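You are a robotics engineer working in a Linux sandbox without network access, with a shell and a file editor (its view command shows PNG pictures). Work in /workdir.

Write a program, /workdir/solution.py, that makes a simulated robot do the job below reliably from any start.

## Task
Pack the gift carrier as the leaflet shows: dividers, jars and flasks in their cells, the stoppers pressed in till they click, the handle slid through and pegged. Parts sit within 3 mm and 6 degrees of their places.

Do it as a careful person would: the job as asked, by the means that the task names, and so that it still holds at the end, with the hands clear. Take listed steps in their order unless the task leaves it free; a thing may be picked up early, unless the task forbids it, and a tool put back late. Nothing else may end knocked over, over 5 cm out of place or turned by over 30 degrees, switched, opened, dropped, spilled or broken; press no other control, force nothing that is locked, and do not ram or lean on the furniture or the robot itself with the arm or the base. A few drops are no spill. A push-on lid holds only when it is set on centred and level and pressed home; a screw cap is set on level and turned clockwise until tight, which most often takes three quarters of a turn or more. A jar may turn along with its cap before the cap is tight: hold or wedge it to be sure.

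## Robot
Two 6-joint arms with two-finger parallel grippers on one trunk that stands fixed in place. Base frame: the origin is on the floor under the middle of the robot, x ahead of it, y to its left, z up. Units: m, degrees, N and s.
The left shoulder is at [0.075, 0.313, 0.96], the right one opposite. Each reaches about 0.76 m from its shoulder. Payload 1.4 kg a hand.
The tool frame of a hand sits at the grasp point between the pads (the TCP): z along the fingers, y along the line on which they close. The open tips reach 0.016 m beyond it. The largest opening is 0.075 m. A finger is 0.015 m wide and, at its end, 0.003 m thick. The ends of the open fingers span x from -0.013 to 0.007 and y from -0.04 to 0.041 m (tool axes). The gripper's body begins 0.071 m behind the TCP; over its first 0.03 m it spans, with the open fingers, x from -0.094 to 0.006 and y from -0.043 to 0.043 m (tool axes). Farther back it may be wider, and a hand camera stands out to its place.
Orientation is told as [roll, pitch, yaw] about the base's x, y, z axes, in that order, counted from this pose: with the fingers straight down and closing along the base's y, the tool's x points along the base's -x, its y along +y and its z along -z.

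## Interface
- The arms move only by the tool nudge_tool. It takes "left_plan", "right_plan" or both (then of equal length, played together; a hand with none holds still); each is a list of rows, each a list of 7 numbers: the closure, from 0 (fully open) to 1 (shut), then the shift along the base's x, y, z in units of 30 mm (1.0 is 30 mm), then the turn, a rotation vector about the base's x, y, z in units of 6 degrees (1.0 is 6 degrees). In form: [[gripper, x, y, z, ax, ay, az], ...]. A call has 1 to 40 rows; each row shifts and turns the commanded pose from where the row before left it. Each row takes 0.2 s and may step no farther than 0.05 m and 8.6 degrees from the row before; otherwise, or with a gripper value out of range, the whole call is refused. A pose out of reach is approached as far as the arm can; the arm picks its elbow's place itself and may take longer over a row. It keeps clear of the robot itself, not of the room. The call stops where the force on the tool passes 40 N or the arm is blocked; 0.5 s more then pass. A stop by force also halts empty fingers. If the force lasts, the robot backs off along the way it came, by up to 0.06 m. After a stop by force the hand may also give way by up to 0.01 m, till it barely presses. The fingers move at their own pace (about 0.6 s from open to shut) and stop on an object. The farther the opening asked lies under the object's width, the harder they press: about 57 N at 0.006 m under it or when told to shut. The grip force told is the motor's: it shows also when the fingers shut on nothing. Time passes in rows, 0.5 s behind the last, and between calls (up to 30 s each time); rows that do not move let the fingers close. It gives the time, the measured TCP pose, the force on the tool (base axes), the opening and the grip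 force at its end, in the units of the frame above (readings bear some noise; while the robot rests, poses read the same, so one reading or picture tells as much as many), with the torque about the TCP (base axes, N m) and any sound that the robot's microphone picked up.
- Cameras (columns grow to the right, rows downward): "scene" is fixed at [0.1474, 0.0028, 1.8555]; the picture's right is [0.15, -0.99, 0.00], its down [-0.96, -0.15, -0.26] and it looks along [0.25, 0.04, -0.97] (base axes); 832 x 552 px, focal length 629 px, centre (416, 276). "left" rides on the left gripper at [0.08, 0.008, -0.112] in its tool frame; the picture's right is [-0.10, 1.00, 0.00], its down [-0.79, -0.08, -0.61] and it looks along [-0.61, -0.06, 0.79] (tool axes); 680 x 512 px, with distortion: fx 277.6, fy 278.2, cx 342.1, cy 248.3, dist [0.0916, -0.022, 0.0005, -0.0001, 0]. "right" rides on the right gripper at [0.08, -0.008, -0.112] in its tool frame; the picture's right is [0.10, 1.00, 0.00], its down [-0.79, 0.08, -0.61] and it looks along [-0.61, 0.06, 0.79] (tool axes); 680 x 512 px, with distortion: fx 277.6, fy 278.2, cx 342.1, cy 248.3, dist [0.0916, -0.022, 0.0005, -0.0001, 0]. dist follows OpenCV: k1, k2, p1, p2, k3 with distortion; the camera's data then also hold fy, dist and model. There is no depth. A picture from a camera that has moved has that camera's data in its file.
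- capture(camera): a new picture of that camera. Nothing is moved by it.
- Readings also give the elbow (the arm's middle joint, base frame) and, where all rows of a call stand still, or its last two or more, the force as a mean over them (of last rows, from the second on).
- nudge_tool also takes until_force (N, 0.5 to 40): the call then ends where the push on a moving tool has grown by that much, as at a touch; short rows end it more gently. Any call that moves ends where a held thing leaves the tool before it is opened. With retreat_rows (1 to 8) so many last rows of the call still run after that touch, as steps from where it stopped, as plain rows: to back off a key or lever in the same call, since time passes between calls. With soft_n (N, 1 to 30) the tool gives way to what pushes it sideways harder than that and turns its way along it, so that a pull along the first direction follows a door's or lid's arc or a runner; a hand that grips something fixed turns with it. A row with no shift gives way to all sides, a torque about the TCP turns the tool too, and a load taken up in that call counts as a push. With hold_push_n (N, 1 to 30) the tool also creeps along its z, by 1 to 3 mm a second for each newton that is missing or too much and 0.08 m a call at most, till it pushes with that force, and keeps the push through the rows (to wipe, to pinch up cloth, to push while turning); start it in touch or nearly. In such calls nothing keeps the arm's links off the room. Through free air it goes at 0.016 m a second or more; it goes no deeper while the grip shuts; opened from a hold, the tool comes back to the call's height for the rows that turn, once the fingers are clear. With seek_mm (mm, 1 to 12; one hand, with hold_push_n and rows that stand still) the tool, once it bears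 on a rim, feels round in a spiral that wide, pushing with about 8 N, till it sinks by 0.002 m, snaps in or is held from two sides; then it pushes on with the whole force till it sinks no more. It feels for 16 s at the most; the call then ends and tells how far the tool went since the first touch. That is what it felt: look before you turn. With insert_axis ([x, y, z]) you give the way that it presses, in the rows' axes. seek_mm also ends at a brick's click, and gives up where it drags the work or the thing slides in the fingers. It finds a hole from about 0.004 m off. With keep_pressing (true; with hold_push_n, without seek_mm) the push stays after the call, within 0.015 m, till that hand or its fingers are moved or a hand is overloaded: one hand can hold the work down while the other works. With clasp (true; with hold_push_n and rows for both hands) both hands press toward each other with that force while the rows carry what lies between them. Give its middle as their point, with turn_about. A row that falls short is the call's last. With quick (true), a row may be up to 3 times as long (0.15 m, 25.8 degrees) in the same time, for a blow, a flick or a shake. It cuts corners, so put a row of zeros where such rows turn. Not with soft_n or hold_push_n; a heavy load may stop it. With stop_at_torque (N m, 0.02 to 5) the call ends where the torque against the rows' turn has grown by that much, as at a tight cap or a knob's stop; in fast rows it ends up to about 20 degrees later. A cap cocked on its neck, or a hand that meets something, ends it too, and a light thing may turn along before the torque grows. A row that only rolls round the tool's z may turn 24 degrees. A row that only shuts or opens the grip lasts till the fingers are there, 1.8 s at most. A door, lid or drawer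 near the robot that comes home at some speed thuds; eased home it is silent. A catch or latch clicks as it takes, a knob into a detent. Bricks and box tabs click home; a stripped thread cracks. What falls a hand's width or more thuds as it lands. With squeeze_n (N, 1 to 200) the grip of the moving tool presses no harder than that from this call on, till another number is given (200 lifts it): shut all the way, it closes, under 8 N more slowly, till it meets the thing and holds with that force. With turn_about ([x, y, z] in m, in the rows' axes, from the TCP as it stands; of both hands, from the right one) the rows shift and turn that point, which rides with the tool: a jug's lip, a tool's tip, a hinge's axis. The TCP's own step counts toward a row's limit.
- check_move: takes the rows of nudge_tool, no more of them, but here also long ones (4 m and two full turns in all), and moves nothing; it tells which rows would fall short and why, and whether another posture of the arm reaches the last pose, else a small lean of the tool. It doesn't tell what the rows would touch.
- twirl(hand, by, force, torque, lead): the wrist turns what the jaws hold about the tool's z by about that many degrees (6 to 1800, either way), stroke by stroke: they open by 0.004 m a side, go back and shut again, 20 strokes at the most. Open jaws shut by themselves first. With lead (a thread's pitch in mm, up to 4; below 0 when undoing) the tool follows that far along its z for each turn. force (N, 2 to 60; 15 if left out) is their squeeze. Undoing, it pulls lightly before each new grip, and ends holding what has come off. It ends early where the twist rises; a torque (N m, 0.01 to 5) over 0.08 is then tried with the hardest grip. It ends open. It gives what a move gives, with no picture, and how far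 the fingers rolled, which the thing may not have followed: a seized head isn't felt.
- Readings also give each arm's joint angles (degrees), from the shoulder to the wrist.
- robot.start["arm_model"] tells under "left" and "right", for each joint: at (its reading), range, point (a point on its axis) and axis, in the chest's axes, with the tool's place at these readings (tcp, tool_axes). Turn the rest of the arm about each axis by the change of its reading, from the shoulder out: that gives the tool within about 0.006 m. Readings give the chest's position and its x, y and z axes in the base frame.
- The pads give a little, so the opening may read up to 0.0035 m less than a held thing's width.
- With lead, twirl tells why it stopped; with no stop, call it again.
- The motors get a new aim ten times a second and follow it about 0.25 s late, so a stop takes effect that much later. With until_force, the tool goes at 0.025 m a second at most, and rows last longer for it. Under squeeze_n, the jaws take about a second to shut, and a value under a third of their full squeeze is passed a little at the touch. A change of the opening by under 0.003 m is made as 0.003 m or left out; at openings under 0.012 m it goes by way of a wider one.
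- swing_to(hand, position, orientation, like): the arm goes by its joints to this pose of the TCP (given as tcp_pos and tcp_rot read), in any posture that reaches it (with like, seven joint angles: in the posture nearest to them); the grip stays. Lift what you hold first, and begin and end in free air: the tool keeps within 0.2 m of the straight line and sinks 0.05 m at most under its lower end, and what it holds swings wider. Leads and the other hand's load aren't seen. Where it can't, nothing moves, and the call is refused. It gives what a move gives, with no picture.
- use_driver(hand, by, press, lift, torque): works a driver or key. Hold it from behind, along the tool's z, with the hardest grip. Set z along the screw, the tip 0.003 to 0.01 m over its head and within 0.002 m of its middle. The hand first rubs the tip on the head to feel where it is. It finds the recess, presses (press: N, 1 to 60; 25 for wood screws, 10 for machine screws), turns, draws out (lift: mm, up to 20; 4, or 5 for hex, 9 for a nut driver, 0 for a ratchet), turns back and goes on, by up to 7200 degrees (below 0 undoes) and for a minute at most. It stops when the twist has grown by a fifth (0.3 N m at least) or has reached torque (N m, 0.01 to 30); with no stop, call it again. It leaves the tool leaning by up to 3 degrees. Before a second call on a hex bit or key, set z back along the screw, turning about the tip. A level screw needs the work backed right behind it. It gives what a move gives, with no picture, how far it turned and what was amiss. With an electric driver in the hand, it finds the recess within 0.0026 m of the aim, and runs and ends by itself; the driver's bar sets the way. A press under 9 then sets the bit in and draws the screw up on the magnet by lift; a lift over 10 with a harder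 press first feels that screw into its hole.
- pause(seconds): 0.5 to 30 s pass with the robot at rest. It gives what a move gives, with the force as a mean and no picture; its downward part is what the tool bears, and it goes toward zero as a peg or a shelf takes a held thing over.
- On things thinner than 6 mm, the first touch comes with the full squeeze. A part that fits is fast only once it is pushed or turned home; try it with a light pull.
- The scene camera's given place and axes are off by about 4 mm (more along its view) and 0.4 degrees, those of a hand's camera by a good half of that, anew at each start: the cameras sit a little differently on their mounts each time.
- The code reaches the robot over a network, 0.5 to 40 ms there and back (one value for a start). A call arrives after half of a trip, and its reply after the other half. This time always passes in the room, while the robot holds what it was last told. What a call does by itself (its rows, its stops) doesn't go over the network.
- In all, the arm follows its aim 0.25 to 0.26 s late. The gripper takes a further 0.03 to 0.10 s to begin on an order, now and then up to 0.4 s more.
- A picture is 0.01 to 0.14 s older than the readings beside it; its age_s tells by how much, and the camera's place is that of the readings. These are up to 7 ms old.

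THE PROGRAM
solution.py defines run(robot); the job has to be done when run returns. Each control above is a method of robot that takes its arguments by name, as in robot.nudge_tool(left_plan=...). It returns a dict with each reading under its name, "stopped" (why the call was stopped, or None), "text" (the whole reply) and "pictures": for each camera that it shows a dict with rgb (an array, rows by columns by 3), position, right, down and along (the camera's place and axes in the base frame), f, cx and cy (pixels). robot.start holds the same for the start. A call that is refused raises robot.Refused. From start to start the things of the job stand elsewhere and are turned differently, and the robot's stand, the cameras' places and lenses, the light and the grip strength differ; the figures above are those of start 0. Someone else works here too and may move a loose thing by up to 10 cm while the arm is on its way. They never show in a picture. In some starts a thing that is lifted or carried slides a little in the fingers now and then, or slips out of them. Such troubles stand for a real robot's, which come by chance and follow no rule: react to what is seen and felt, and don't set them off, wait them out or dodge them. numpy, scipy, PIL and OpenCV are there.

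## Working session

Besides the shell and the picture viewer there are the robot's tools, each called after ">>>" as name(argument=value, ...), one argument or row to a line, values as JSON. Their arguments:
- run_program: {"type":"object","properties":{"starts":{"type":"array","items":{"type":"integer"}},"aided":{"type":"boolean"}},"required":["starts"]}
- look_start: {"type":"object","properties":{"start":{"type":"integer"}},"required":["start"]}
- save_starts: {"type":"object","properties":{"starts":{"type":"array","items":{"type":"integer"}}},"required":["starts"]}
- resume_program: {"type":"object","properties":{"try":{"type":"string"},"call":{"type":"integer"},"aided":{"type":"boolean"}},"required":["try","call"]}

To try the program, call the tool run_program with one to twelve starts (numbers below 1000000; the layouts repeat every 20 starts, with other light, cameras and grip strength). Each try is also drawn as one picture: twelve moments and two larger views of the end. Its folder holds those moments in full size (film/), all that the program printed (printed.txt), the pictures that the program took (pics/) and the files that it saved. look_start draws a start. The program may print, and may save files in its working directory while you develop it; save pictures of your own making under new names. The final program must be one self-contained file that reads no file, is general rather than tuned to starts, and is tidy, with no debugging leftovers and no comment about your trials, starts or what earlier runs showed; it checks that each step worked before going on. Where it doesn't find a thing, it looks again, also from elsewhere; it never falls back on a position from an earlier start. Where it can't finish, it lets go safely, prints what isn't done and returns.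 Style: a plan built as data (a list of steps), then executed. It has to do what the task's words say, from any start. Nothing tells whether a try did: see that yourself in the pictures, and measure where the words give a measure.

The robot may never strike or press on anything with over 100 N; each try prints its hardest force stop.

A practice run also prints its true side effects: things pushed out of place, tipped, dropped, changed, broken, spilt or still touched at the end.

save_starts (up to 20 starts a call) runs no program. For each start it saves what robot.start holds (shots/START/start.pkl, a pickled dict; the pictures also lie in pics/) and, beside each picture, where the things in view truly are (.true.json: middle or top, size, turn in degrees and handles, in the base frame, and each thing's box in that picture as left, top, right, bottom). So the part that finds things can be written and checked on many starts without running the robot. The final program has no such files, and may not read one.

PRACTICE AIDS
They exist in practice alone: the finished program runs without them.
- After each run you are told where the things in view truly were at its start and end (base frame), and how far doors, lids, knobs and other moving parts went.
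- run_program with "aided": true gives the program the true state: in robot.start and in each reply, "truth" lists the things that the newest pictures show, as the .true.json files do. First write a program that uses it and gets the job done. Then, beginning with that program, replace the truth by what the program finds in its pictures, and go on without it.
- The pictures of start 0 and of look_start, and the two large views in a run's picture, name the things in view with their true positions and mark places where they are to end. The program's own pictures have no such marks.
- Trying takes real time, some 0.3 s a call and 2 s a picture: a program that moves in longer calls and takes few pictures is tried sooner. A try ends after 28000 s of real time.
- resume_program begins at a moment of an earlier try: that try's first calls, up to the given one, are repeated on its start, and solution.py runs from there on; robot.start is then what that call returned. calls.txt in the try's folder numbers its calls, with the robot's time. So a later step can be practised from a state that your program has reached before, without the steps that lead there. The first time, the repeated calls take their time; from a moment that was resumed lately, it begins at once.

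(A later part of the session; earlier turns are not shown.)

View /workdir/v/leaf.png

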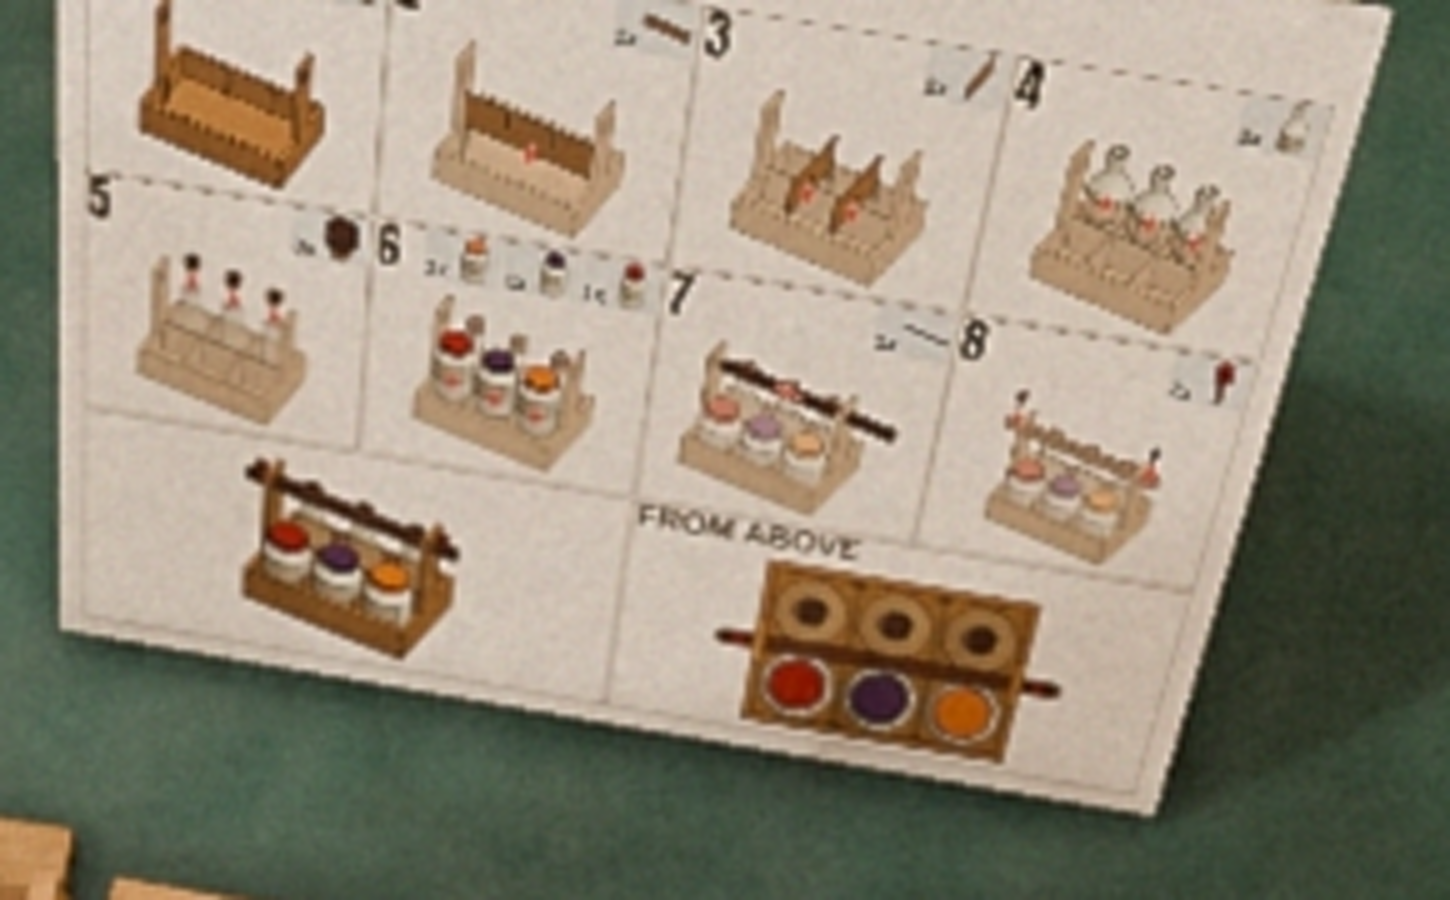

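View /workdir/v/parts.png

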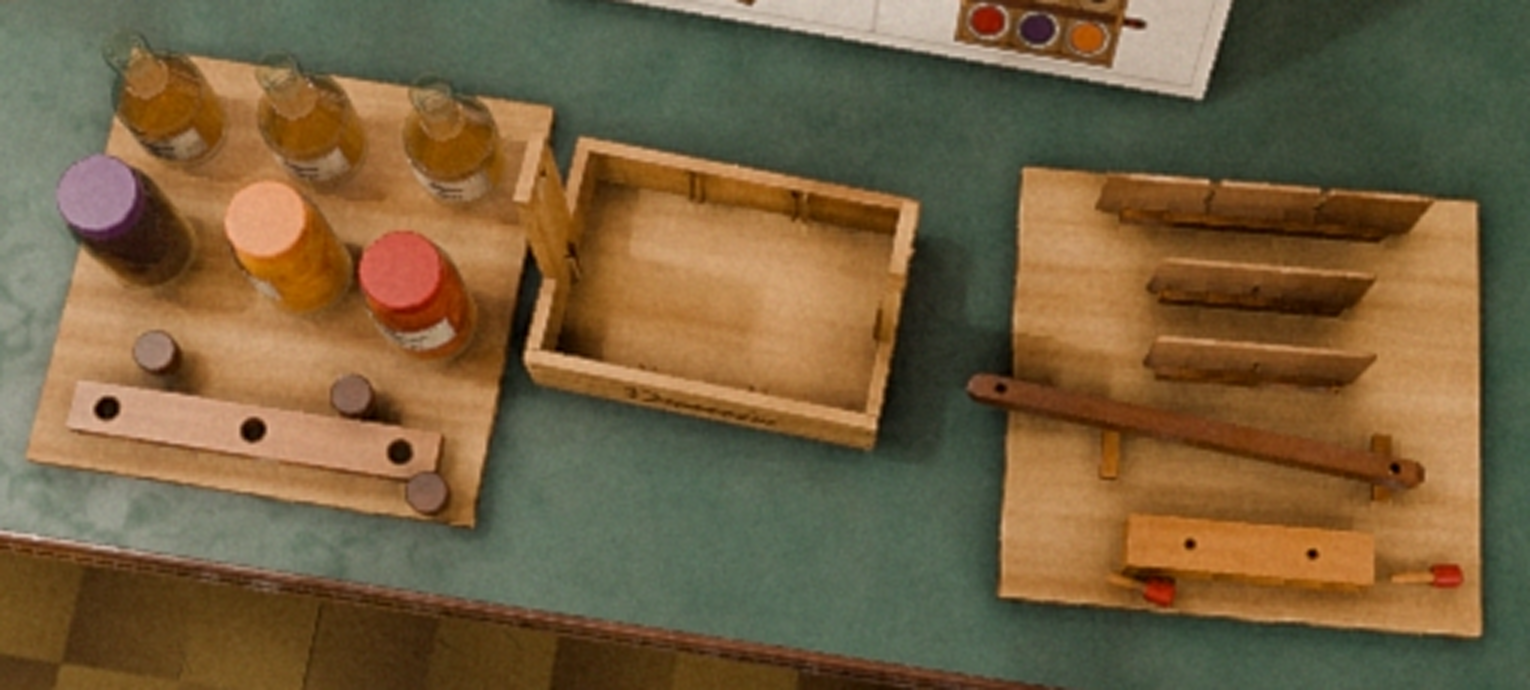

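View /workdir/v/scenes0.png

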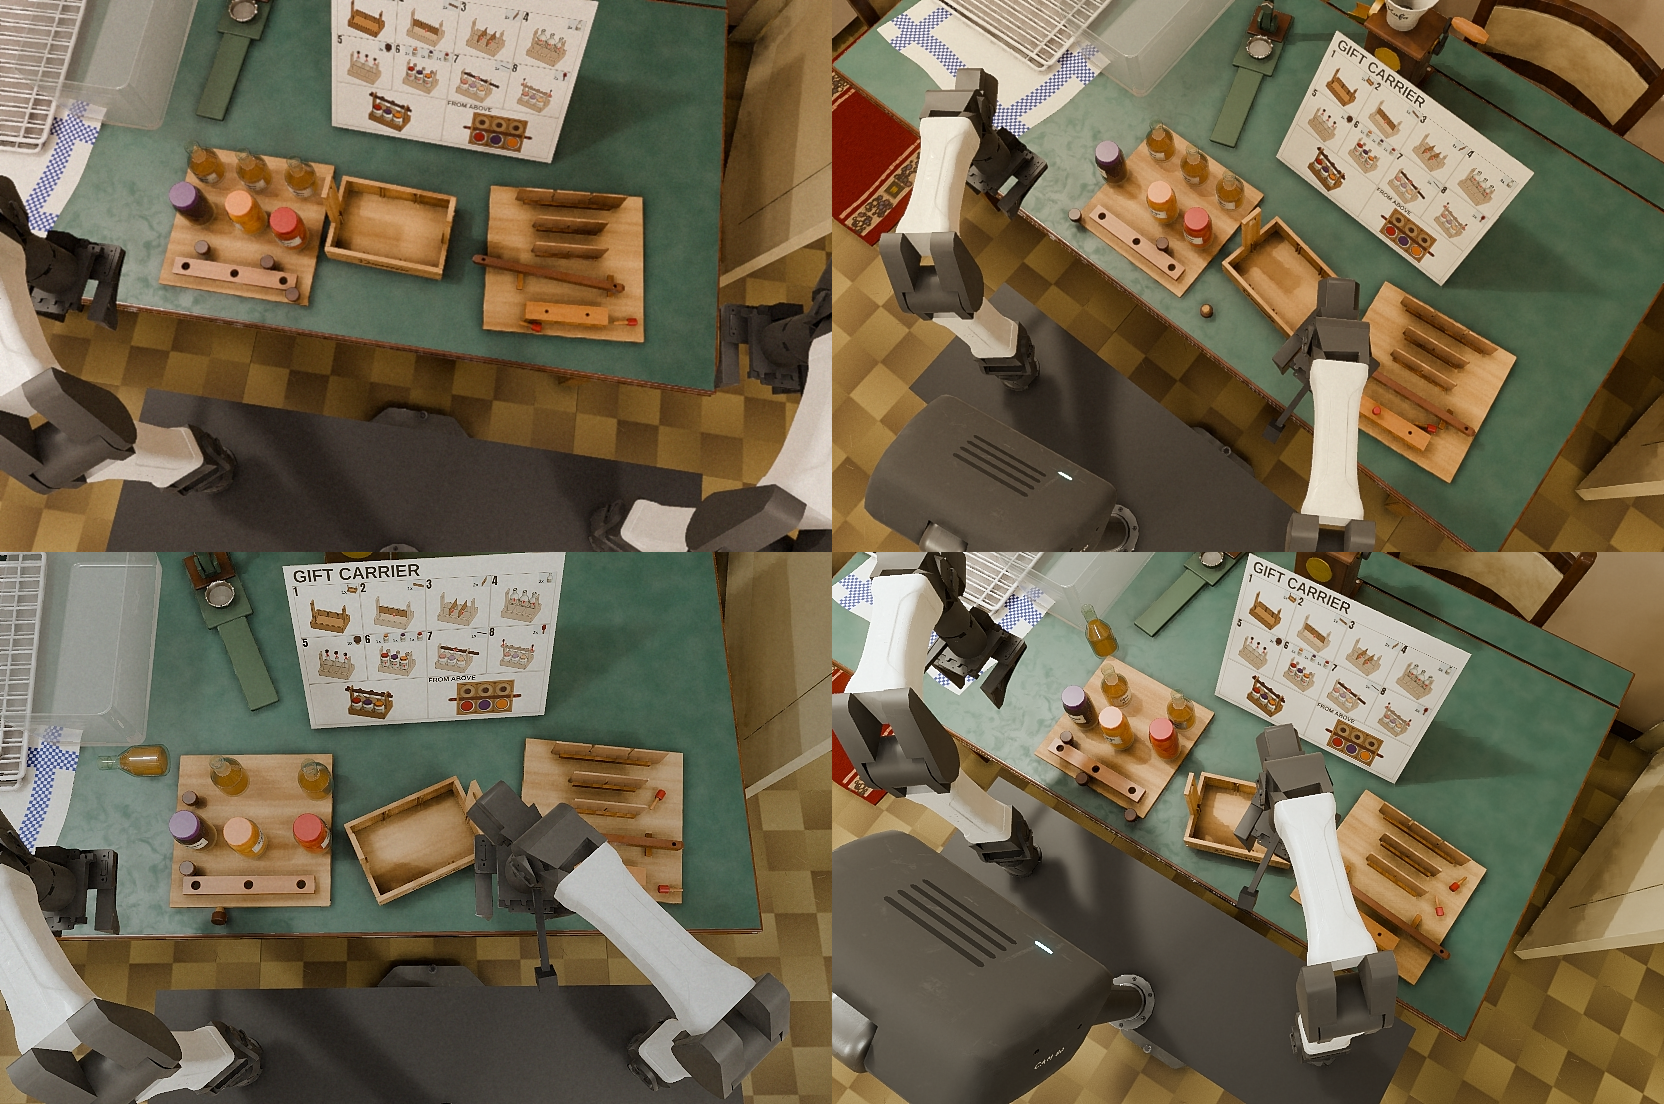

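View /workdir/v/scenes1.png

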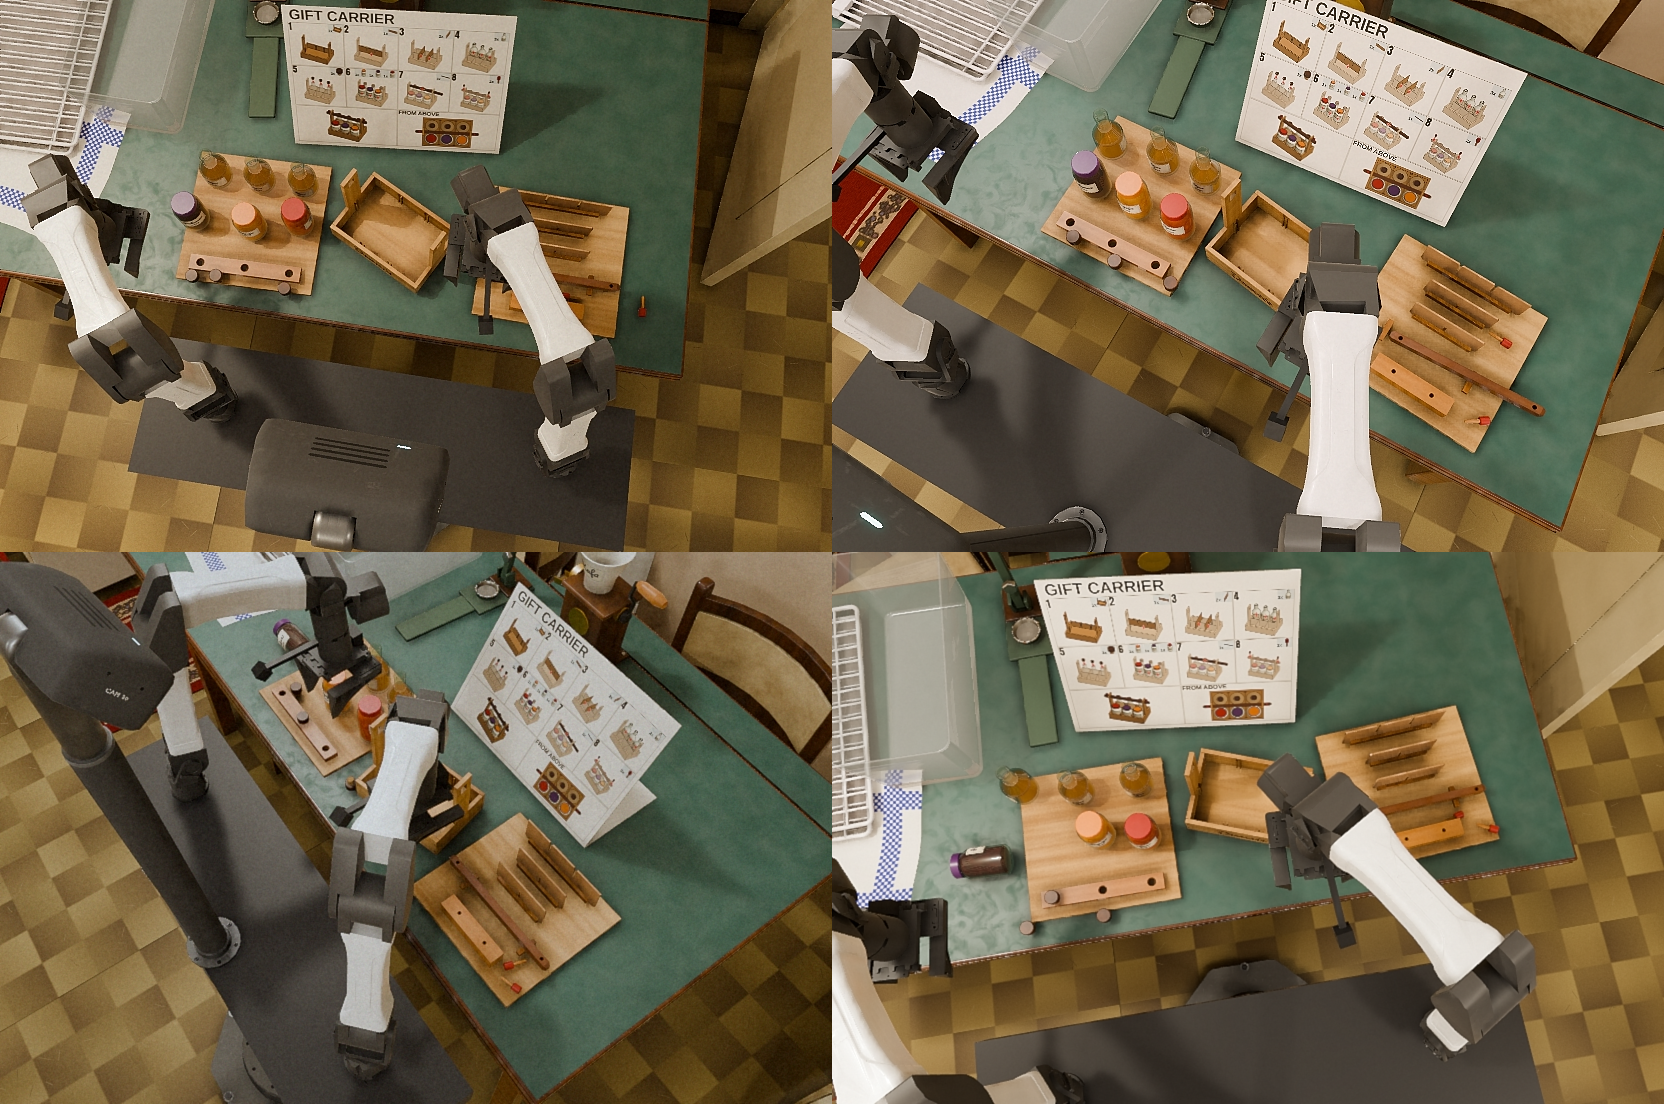

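View /workdir/v/scenes2.png

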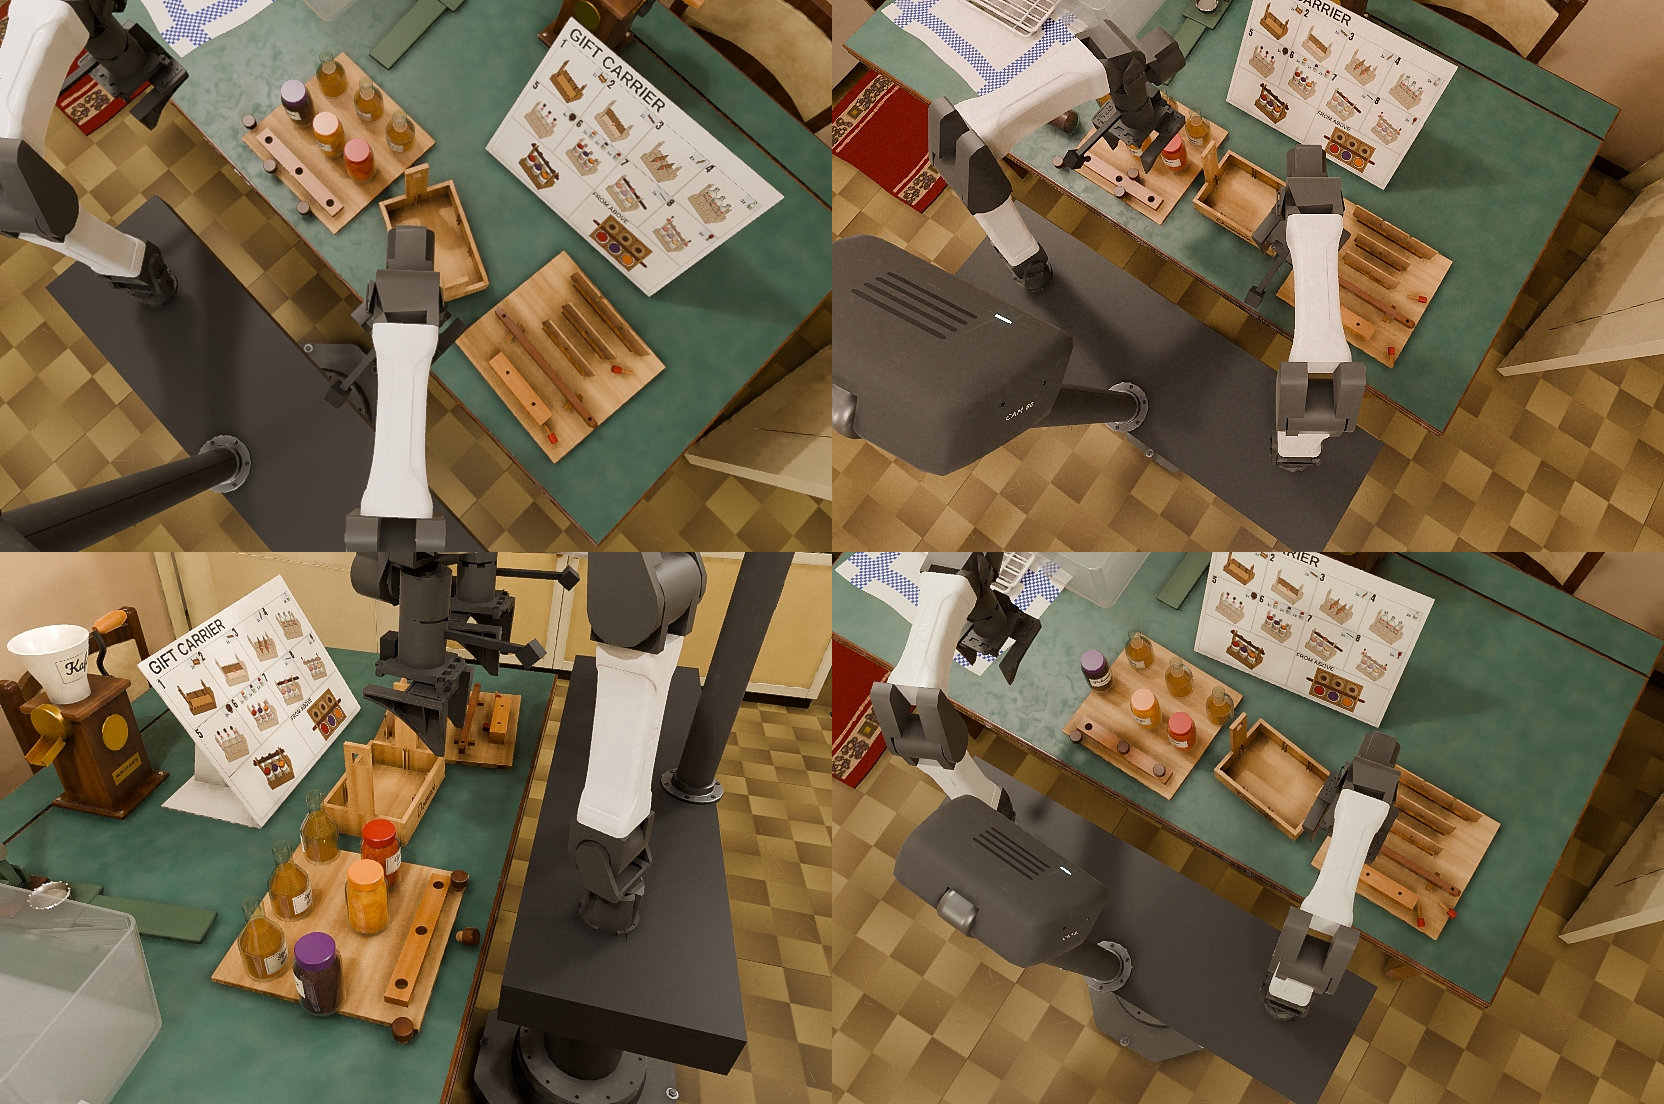

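View /workdir/v/scenes3.png

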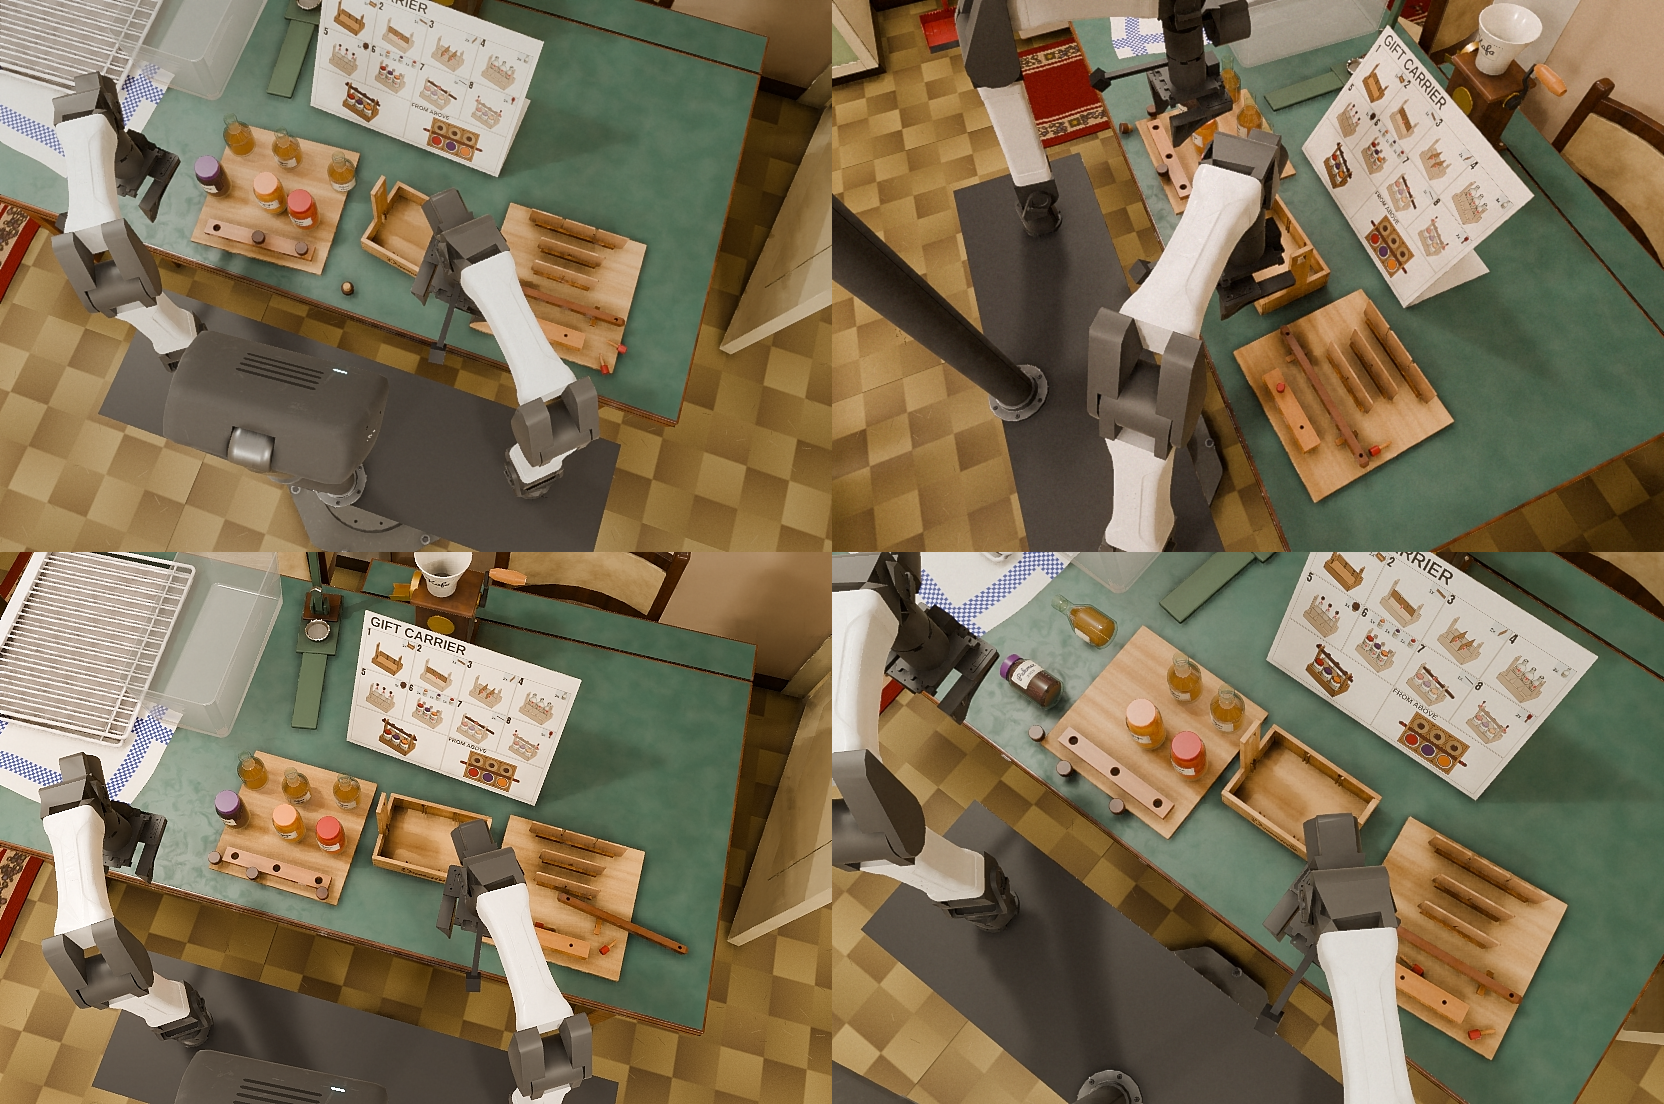

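View /workdir/v/scenes4.png

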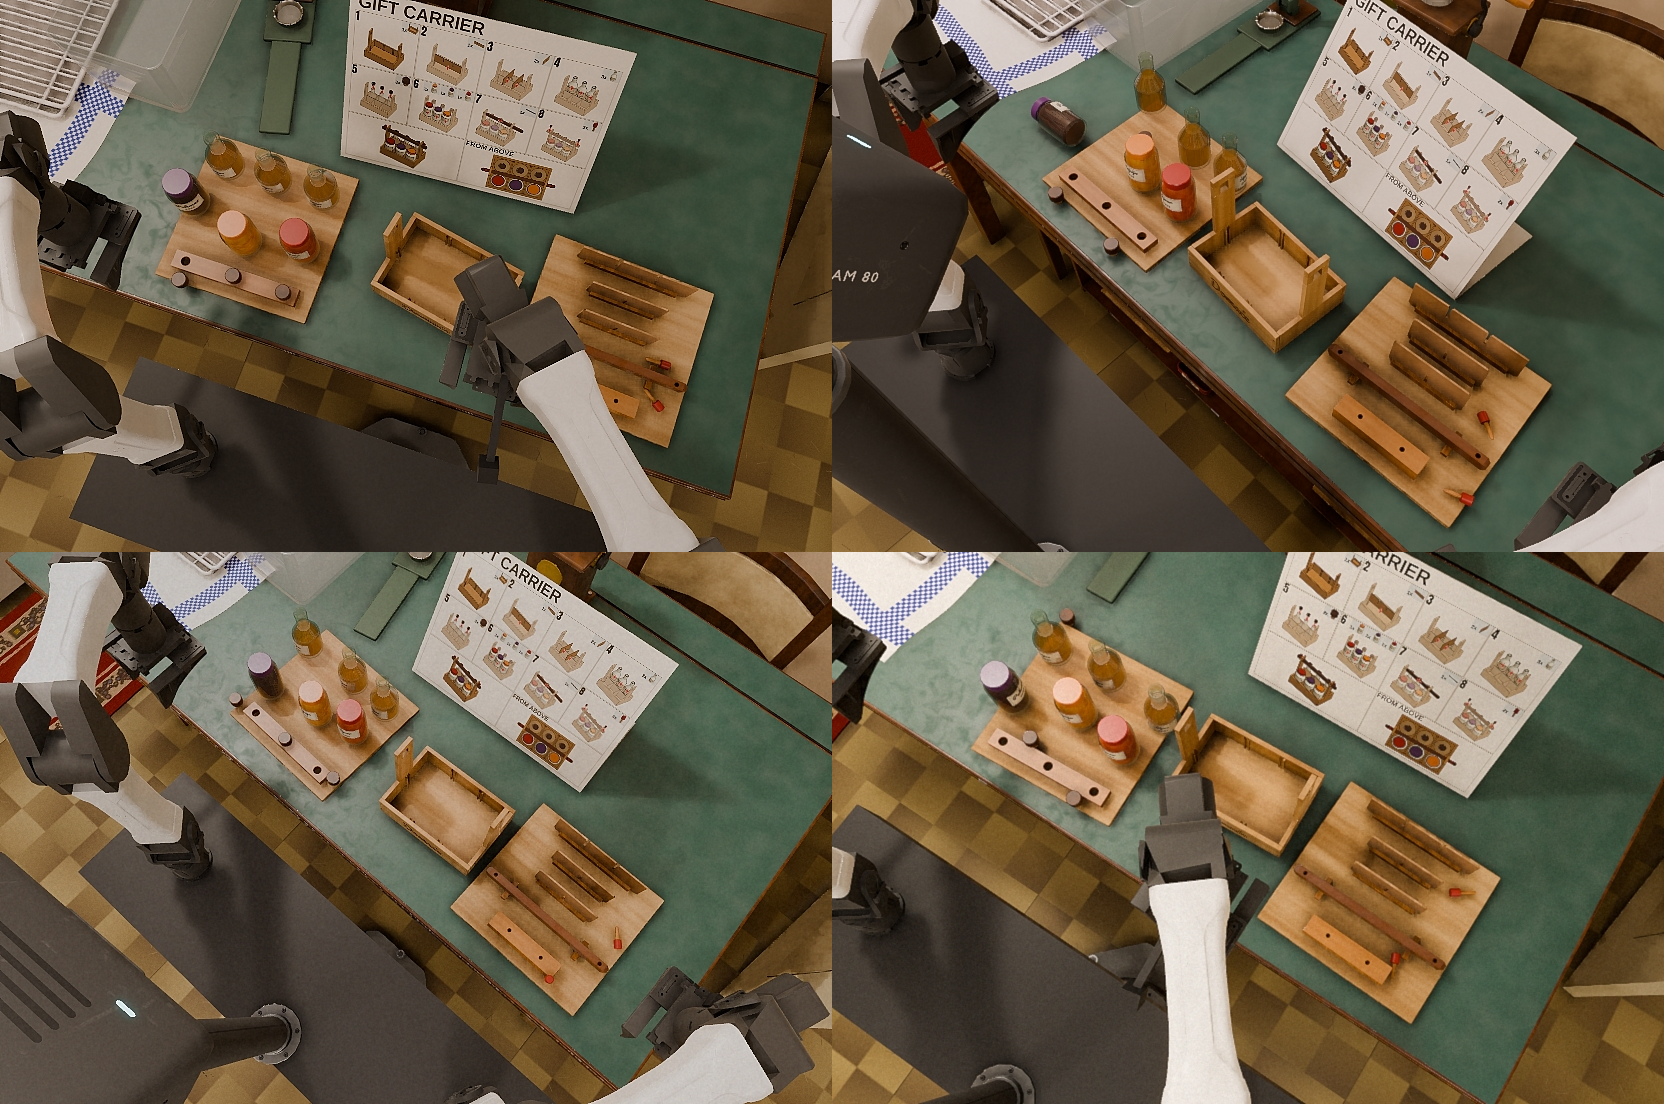

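```bash
cd /workdir; python3 - <<'E'
import json,pickle
short={'gift carrier':'CAR','long card divider':'LD','short card divider':'SD','carrier handle':'H','small ajvar jar':'Jr','small plum butter jar':'Jp','small apricot jar':'Jo','brandy flask':'F','handle peg':'P','flask stopper':'S'}
for i in range(20):
    t=json.load(open(f'shots/{i}/pics/000_scene.true.json'))['things']
    t.sort(key=lambda a:short.get(a['name'],a['name']))
    print(i,' '.join(f"{short.get(a['name'],a['name'])}({a['centre'][0]*1000:.0f},{a['centre'][1]*1000:.0f},{a['centre'][2]*1000:.0f};{a['yaw']:.0f}"+(f",t{a['tilt']}" if a['tilt']>5 else '')+")" for a in t))
E
```

```text
0 CAR(505,102,846;-93) F(566,451,827;-90) F(566,363,827;-90) F(566,275,827;-90) H(461,-183,787;-93) Jo(484,356,818;-145) Jp(485,453,818;119) Jr(466,275,818;-90) LD(604,-207,798;-86) P(367,-162,777;-9,t90) P(397,-326,777;11,t90) S(417,427,783;91) S(408,307,784;47) S(358,252,784;91) SD(554,-210,798;-86) SD(506,-213,798;-86)
1 CAR(493,40,846;-101) F(568,408,827;-90) F(568,320,827;-90) F(568,232,827;-90) H(452,-265,787;-85) Jo(468,320,818;-90) Jp(473,453,818;-126) Jr(468,232,818;-90) LD(601,-252,798;-85) P(389,-235,792;-85) P(425,-321,777;19,t90) S(351,448,783;162) S(407,274,784;-5) S(358,128,773;-71,t180) SD(552,-256,798;-85) SD(504,-260,798;-85)
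2 CAR(406,36,846;-66) F(551,530,787;-178,t91) F(516,356,827;144) F(507,209,827;99) H(405,-279,787;-96) Jo(406,321,818;0) Jp(418,408,818;-90) Jr(411,211,818;5) LD(554,-296,798;-96) P(319,-388,777;177,t90) P(475,-380,777;53,t90) S(360,421,784;15) S(284,369,772;70,t69) S(482,425,783;-141) SD(505,-290,798;-96) SD(457,-285,798;-96)
3 CAR(345,7,846;-72) F(531,479,822;93,t16) F(443,375,827;-16) F(468,232,827;-90) H(323,-315,787;85) Jo(368,320,818;-90) Jp(368,408,818;-90) Jr(398,225,818;-179) LD(494,-303,798;-95) P(450,-408,777;-111,t90) P(391,-392,777;-51,t90) S(307,406,784;166) S(250,327,783;-143) S(239,206,773;99) SD(444,-299,798;-95) SD(396,-294,798;-95)
4 CAR(443,48,846;-118) F(510,419,827;-89) F(512,331,827;-89) F(515,243,827;-89) H(401,-267,787;-91) Jo(412,329,818;-89) Jp(416,446,818;-58) Jr(436,238,818;12) LD(551,-270,798;-91) P(369,-313,777;179,t90) P(374,-454,767;-89,t90) S(294,422,783;-157) S(302,376,784;0) S(297,240,783;-113) SD(501,-269,798;-91) SD(453,-268,798;-91)
5 CAR(491,-52,846;-102) F(552,324,827;42) F(568,220,827;-90) F(568,132,827;-90) H(453,-414,786;88) Jo(468,220,818;-90) Jp(468,308,818;-90) Jr(468,132,818;-90) LD(604,-368,798;-96) P(392,-462,777;30,t90) P(537,-448,777;-8,t90) S(360,283,784;-137) S(354,195,783;89) S(364,89,783;174) SD(554,-362,798;-96) SD(507,-357,798;-96)
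6 CAR(426,81,846;-76) F(521,590,787;2,t91) F(518,370,827;-90) F(518,282,827;-90) H(397,-202,787;-88) Jo(418,370,818;-90) Jp(428,573,788;2,t90) Jr(436,267,818;15) LD(547,-198,798;-88) P(364,-295,777;-108,t90) P(334,-319,777;17,t90) S(362,447,783;-125) S(333,370,784;-90) S(333,187,773;-60,t180) SD(497,-199,798;-88) SD(449,-201,798;-88)
7 CAR(505,-66,846;-110) F(593,344,827;-165) F(571,242,827;-87) F(568,132,827;-90) H(445,-362,787;-86) Jo(485,214,818;-79) Jp(467,427,788;-1,t90) Jr(468,132,818;-90) LD(594,-352,798;-86) P(410,-429,777;13,t90) P(383,-487,777;-27,t90) S(383,308,784;-90) S(338,223,774;-154) S(338,359,773;31) SD(544,-355,798;-86) SD(496,-358,798;-86)
8 CAR(465,37,846;-116) F(552,408,827;159) F(568,320,827;-90) F(568,232,827;-90) H(453,-263,787;-95) Jo(468,320,818;-90) Jp(468,408,818;-90) Jr(474,244,818;162) LD(603,-276,798;-95) P(377,-348,777;-15,t90) P(551,-367,777;-146,t90) S(340,260,773;114) S(381,463,773;140) S(349,362,783;-114) SD(553,-272,798;-95) SD(505,-267,798;-95)
9 CAR(445,43,846;-89) F(475,452,827;62) F(518,320,827;-90) F(518,232,827;-90) H(400,-251,787;-90) Jo(418,320,818;-90) Jp(378,533,788;5,t90) Jr(440,241,818;-80) LD(550,-250,798;-90) P(460,-363,777;20,t90) P(324,-380,777;123,t90) S(291,459,773;36) S(307,295,784;-28) S(357,296,784;103) SD(500,-250,798;-90) SD(452,-251,798;-90)
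10 CAR(425,36,846;-93) F(457,420,827;-92) F(468,320,827;-90) F(473,204,827;86) H(343,-247,787;-85) Jo(358,315,818;64) Jp(370,446,818;111) Jr(368,232,818;-90) LD(492,-233,798;-85) P(309,-240,777;-166,t90) P(308,-363,777;-157,t90) S(256,219,784;-61) S(225,304,771;-59,t66) S(264,465,773;37) SD(443,-238,798;-85) SD(395,-242,798;-85)
11 CAR(432,-81,846;-100) F(523,297,827;-93) F(511,193,827;62) F(499,91,827;52) H(408,-363,787;-92) Jo(419,214,818;-93) Jp(440,344,818;-27) Jr(414,127,818;-93) LD(558,-368,798;-92) P(331,-452,777;-55,t90) P(369,-490,777;-15,t90) S(306,314,783;-101) S(334,219,784;-93) S(329,131,784;-93) SD(508,-367,798;-92) SD(460,-365,798;-92)
12 CAR(432,8,846;-101) F(509,430,827;147) F(514,328,827;-86) F(501,206,827;-61) H(393,-265,787;-90) Jo(414,322,818;-86) Jp(409,441,818;-108) Jr(401,248,818;-88) LD(543,-265,798;-90) P(350,-397,777;-11,t90) P(309,-382,777;-58,t90) S(294,121,773;-115,t180) S(329,317,784;-86) S(334,229,784;-86) SD(493,-265,798;-90) SD(445,-265,798;-90)
13 CAR(431,123,846;-85) F(517,538,827;-143) F(518,420,827;-90) F(518,332,827;-90) H(399,-165,787;-85) Jo(418,420,818;-90) Jp(418,508,818;-90) Jr(395,312,818;99) LD(549,-153,798;-85) P(337,-135,792;-85) P(449,-281,777;-86,t90) S(274,542,771;-163,t66) S(341,552,783;-156) S(308,384,784;50) SD(499,-157,798;-85) SD(451,-161,798;-85)
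14 CAR(523,-10,846;-90) F(564,380,827;-175) F(554,282,827;-61) F(572,181,827;-91) H(458,-407,783;-98,t6) Jo(475,271,818;-91) Jp(472,388,818;-113) Jr(472,183,818;-91) LD(599,-288,798;-91) P(414,-265,777;-179,t90) P(410,-391,777;-127,t90) S(376,395,784;-81) S(366,313,784;-67) S(363,169,784;48) SD(549,-287,798;-91) SD(501,-285,798;-91)
15 CAR(475,54,846;-89) F(509,537,787;180,t91) F(518,320,827;-90) F(518,232,827;-90) H(404,-260,787;-84) Jo(418,320,818;-90) Jp(370,529,788;2,t90) Jr(418,232,818;-90) LD(553,-244,798;-84) P(348,-375,777;-132,t90) P(367,-234,777;-3,t90) S(307,465,774;-8) S(288,389,774;-146) S(290,281,774;-171) SD(503,-249,798;-84) SD(455,-254,798;-84)
16 CAR(437,33,846;-102) F(518,458,827;-90) F(518,370,827;-90) F(518,282,827;-90) H(397,-246,787;-94) Jo(399,379,818;-177) Jp(437,490,818;-55) Jr(418,282,818;-90) LD(547,-256,798;-94) P(358,-338,777;-35,t90) P(419,-331,777;-2,t90) S(299,451,783;55) S(333,370,784;-90) S(333,282,784;-90) SD(497,-253,798;-94) SD(449,-250,798;-94)
17 CAR(469,138,846;-95) F(598,550,827;123) F(564,398,827;90) F(567,314,827;12) H(450,-151,787;-87) Jo(468,420,818;-90) Jp(444,625,788;4,t90) Jr(468,332,818;-90) LD(599,-143,798;-87) P(401,-279,777;21,t90) P(509,-251,777;148,t90) S(340,501,773;-37) S(523,482,783;-167) S(338,353,774;8) SD(549,-146,798;-87) SD(502,-148,798;-87)
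18 CAR(434,46,846;-88) F(525,490,827;-96) F(524,364,827;-93) F(520,276,827;-93) H(393,-217,787;-91) Jo(424,369,818;-93) Jp(405,483,818;160) Jr(442,289,818;-73) LD(543,-221,798;-91) P(312,-283,792;-154) P(452,-334,777;-51,t90) S(341,248,783;-176) S(339,373,784;-93) S(337,507,783;43) SD(493,-220,798;-91) SD(445,-219,798;-91)
19 CAR(518,-22,846;-88) F(549,379,827;-81) F(558,275,827;-87) F(544,154,827;-55) H(441,-295,787;-92) Jo(477,276,818;-89) Jp(439,387,818;21) Jr(463,181,818;-87) LD(591,-301,798;-92) P(400,-366,777;110,t90) P(555,-400,777;-147,t90) S(351,193,784;89) S(395,312,784;158) S(610,401,773;-141) SD(541,-299,798;-92) SD(493,-297,798;-92)
```

```bash
cd /workdir; cat > solution.py <<'E'
import time, os, pickle
import numpy as np
def run(robot):
    print(os.getcwd(), os.listdir('.'), os.cpu_count())
    print([a for a in dir(robot) if not a.startswith('_')])
    print(robot.start.keys())
    print(robot.start.get('truth',[None])[:1] if isinstance(robot.start.get('truth'),list) else robot.start.get('truth'))
    def call(name, show=False, **k):
        t=time.time(); r=getattr(robot,name)(**k)
        print(name, 'real %.2f'%(time.time()-t), 't',r.get('time'), r.get('left_tcp_pos'), r.get('left_tcp_rot'), r.get('left_ft_force'), r.get('left_opening'), r['stopped'], list(r['pictures']))
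        if show: print(r['text'], list(r.keys()))
        return r
    call('nudge_tool', True, left_plan=[[0,0,0,0,0,0,0]])
    call('nudge_tool', left_plan=[[0,0,0,0,0,0,0]])
    call('nudge_tool', left_plan=[[0,0,0,0,0,0,0]])
    call('capture', True, camera='left')
    call('capture', camera='scene')
    call('check_move', True, left_plan=[[0,5,-5,0,0,0,0]])
    call('check_move', True, left_plan=[[0,25,-5,0,0,0,0]])
    call('nudge_tool', left_plan=[[0,1,-1,0,0,0,0]]*5)
    call('pause', True, seconds=1)
    call('nudge_tool', left_plan=[[0,0,0,0,0,0,0]])
    for ax in range(3):
        for s in (1,-1):
            for i in range(6):
                row=[0]*7; row[1+ax]=s/30
                call('nudge_tool', left_plan=[row])
    call('swing_to', True, hand='left', position=[0.40,0.25,1.0], orientation=[0,0,0])
    call('nudge_tool', left_plan=[[0,0,0,0,0,0,0]])
    call('nudge_tool', left_plan=[[0,0,0,0,0,0,0]]*40)
    call('nudge_tool', left_plan=[[1,0,0,0,0,0,0]])
    call('capture', camera='left')
    call('pause', seconds=10)
E
```

```text
(no output)
```

>>> run_program(
  starts=[0],
  aided=true,
)

```text
start 0: the program ran to its end; ended at 53 s after 52 calls; force stops 0; side effects: none; picture: runs/002_start0/film.png
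truly, at the start (base frame, m): gift carrier middle [0.505, 0.102, 0.846], turned -93.0 degrees; long card divider middle [0.604, -0.207, 0.798], turned -86.0 degrees; carrier handle middle [0.461, -0.183, 0.787], turned -93.0 degrees; small ajvar jar middle [0.466, 0.275, 0.818], turned -90.0 degrees; brandy flask middle [0.566, 0.451, 0.827], turned -90.0 degrees; small plum butter jar middle [0.485, 0.453, 0.818], turned 119.0 degrees; brandy flask middle [0.566, 0.363, 0.827], turned -90.0 degrees; small apricot jar middle [0.484, 0.356, 0.818], turned -145.0 degrees; brandy flask middle [0.566, 0.275, 0.827], turned -90.0 degrees; short card divider middle [0.554, -0.21, 0.798], turned -86.0 degrees; handle peg middle [0.367, -0.162, 0.777], turned -9.0 degrees; short card divider middle [0.506, -0.213, 0.798], turned -86.0 degrees; handle peg middle [0.397, -0.326, 0.777], turned 11.0 degrees; flask stopper middle [0.417, 0.427, 0.783], turned 91.0 degrees; flask stopper middle [0.408, 0.307, 0.784], turned 47.0 degrees; flask stopper middle [0.358, 0.252, 0.784], turned 91.0 degrees
truly, at the end (base frame, m): gift carrier middle [0.505, 0.102, 0.846], turned -93.0 degrees; long card divider middle [0.604, -0.207, 0.798], turned -86.0 degrees; carrier handle middle [0.461, -0.183, 0.787], turned -93.0 degrees; small ajvar jar middle [0.466, 0.275, 0.818], turned -90.0 degrees; brandy flask middle [0.566, 0.451, 0.827], turned -90.0 degrees; small plum butter jar middle [0.485, 0.453, 0.818], turned 119.0 degrees; brandy flask middle [0.566, 0.363, 0.827], turned -90.0 degrees; small apricot jar middle [0.484, 0.356, 0.818], turned -145.0 degrees; brandy flask middle [0.566, 0.275, 0.827], turned -90.0 degrees; short card divider middle [0.554, -0.21, 0.798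], turned -86.0 degrees; handle peg middle [0.367, -0.162, 0.777], turned -9.0 degrees; short card divider middle [0.506, -0.213, 0.798], turned -86.0 degrees; handle peg middle [0.397, -0.326, 0.777], turned 11.0 degrees; flask stopper middle [0.417, 0.427, 0.783], turned 91.0 degrees; flask stopper middle [0.408, 0.307, 0.784], turned 47.0 degrees; flask stopper middle [0.358, 0.252, 0.784], turned 91.0 degrees
ge_tool real 0.34 t 25.9 [0.3837, 0.3424, 1.0025] [0.2, -0.1, 0.4] [-0.8, -1.1, -1.8] 0.075 None []
nudge_tool real 0.34 t 26.6 [0.3833, 0.3417, 1.0031] [0.2, -0.1, 0.3] [-1.5, 0.7, -2.7] 0.075 None []
nudge_tool real 0.35 t 27.3 [0.3834, 0.3422, 1.0052] [0.2, -0.2, 0.4] [-2.0, 0.4, -2.1] 0.075 None []
nudge_tool real 0.34 t 28.0 [0.3834, 0.3417, 1.0051] [0.2, -0.2, 0.3] [3.2, 1.4, 2.2] 0.075 None []
nudge_tool real 0.32 t 28.7 [0.3823, 0.3418, 1.0038] [0.1, 0.1, 0.3] [3.5, 2.4, 1.7] 0.075 None []
nudge_tool real 0.32 t 29.4 [0.3813, 0.3415, 1.0031] [0.1, 0.4, 0.3] [5.7, 0.6, 1.8] 0.075 None []
nudge_tool real 0.35 t 30.1 [0.3814, 0.3412, 1.0027] [0.1, 0.4, 0.3] [4.4, 1.3, 1.6] 0.075 None []
nudge_tool real 0.61 t 30.8 [0.3814, 0.3417, 1.0012] [0.1, 0.4, 0.3] [4.9, 1.0, 2.0] 0.075 None []
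nudge_tool real 0.35 t 31.6 [0.3816, 0.3417, 0.9994] [0.1, 0.5, 0.3] [4.2, 0.5, 1.4] 0.075 None []
swing_to real 0.48 t 32.4 [0.4035, 0.2514, 1.0] [-0.1, -1.2, -1.4] [-5.6, 0.7, -1.5] 0.075 None []
time: 32.4
left_tcp_pos: [0.4035, 0.2514, 1.0]
left_tcp_rot: [-0.1, -1.2, -1.4]
left_ft_force: [-5.6, 0.7, -1.5]
left_torque: [0.03, -0.09, -0.05]
left_opening: 0.075
left_finger_force: 0.0
left_joint angles: [7.3, 26.5, 0.0, 67.0, 85.3, 90.1, 5.9]
left_elbow: [0.1969, 0.2819, 1.1959]
right_tcp_pos: [0.284, -0.427, 1.0001]
right_tcp_rot: [-0.4, 0.2, -0.5]
right_ft_force: [0.1, 0.2, -0.6]
right_torque: [0.0, -0.03, -0.02]
right_opening: 0.075
right_finger_force: 0.1
right_joint angles: [-25.2, 5.4, 0.0, 94.4, 80.2, 90.5, -24.6]
right_elbow: [0.1012, -0.3189, 1.2229]
chest position: [-0.0, 0.0001, 0.9601]
chest axes: [[1.0, 0.0, 0.0], [0.0, 1.0, 0.0], [0.0, 0.0, 1.0]] ['stopped', 'text', 'time', 'left_tcp_pos', 'left_tcp_rot', 'left_ft_force', 'left_torque', 'left_opening', 'left_finger_force', 'left_joint angles', 'left_elbow', 'right_tcp_pos', 'right_tcp_rot', 'right_ft_force', 'right_torque', 'right_opening', 'right_finger_force', 'right_joint angles', 'right_elbow', 'chest position', 'chest axes', 'truth', 'pictures']
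nudge_tool real 0.36 t 33.1 [0.4042, 0.2499, 0.9997] [-0.1, -1.2, -0.8] [-5.8, 0.4, -2.6] 0.075 None []
nudge_tool real 3.29 t 41.6 [0.4045, 0.2499, 0.9997] [-0.1, -1.2, -0.7] [-3.8, 1.8, -2.7] 0.075 None []
nudge_tool real 0.82 t 42.8 [0.404, 0.2502, 0.9994] [-0.1, -1.1, -0.3] [-4.0, -0.2, -2.9] 0.0 None []
capture real 0.70 t None None None None None None ['left']
pause real 3.75 t 53.3 [0.4044, 0.2502, 0.9996] [-0.2, -1.2, -0.3] [-1.1, 0.4, -1.8] 0.0 None []
```

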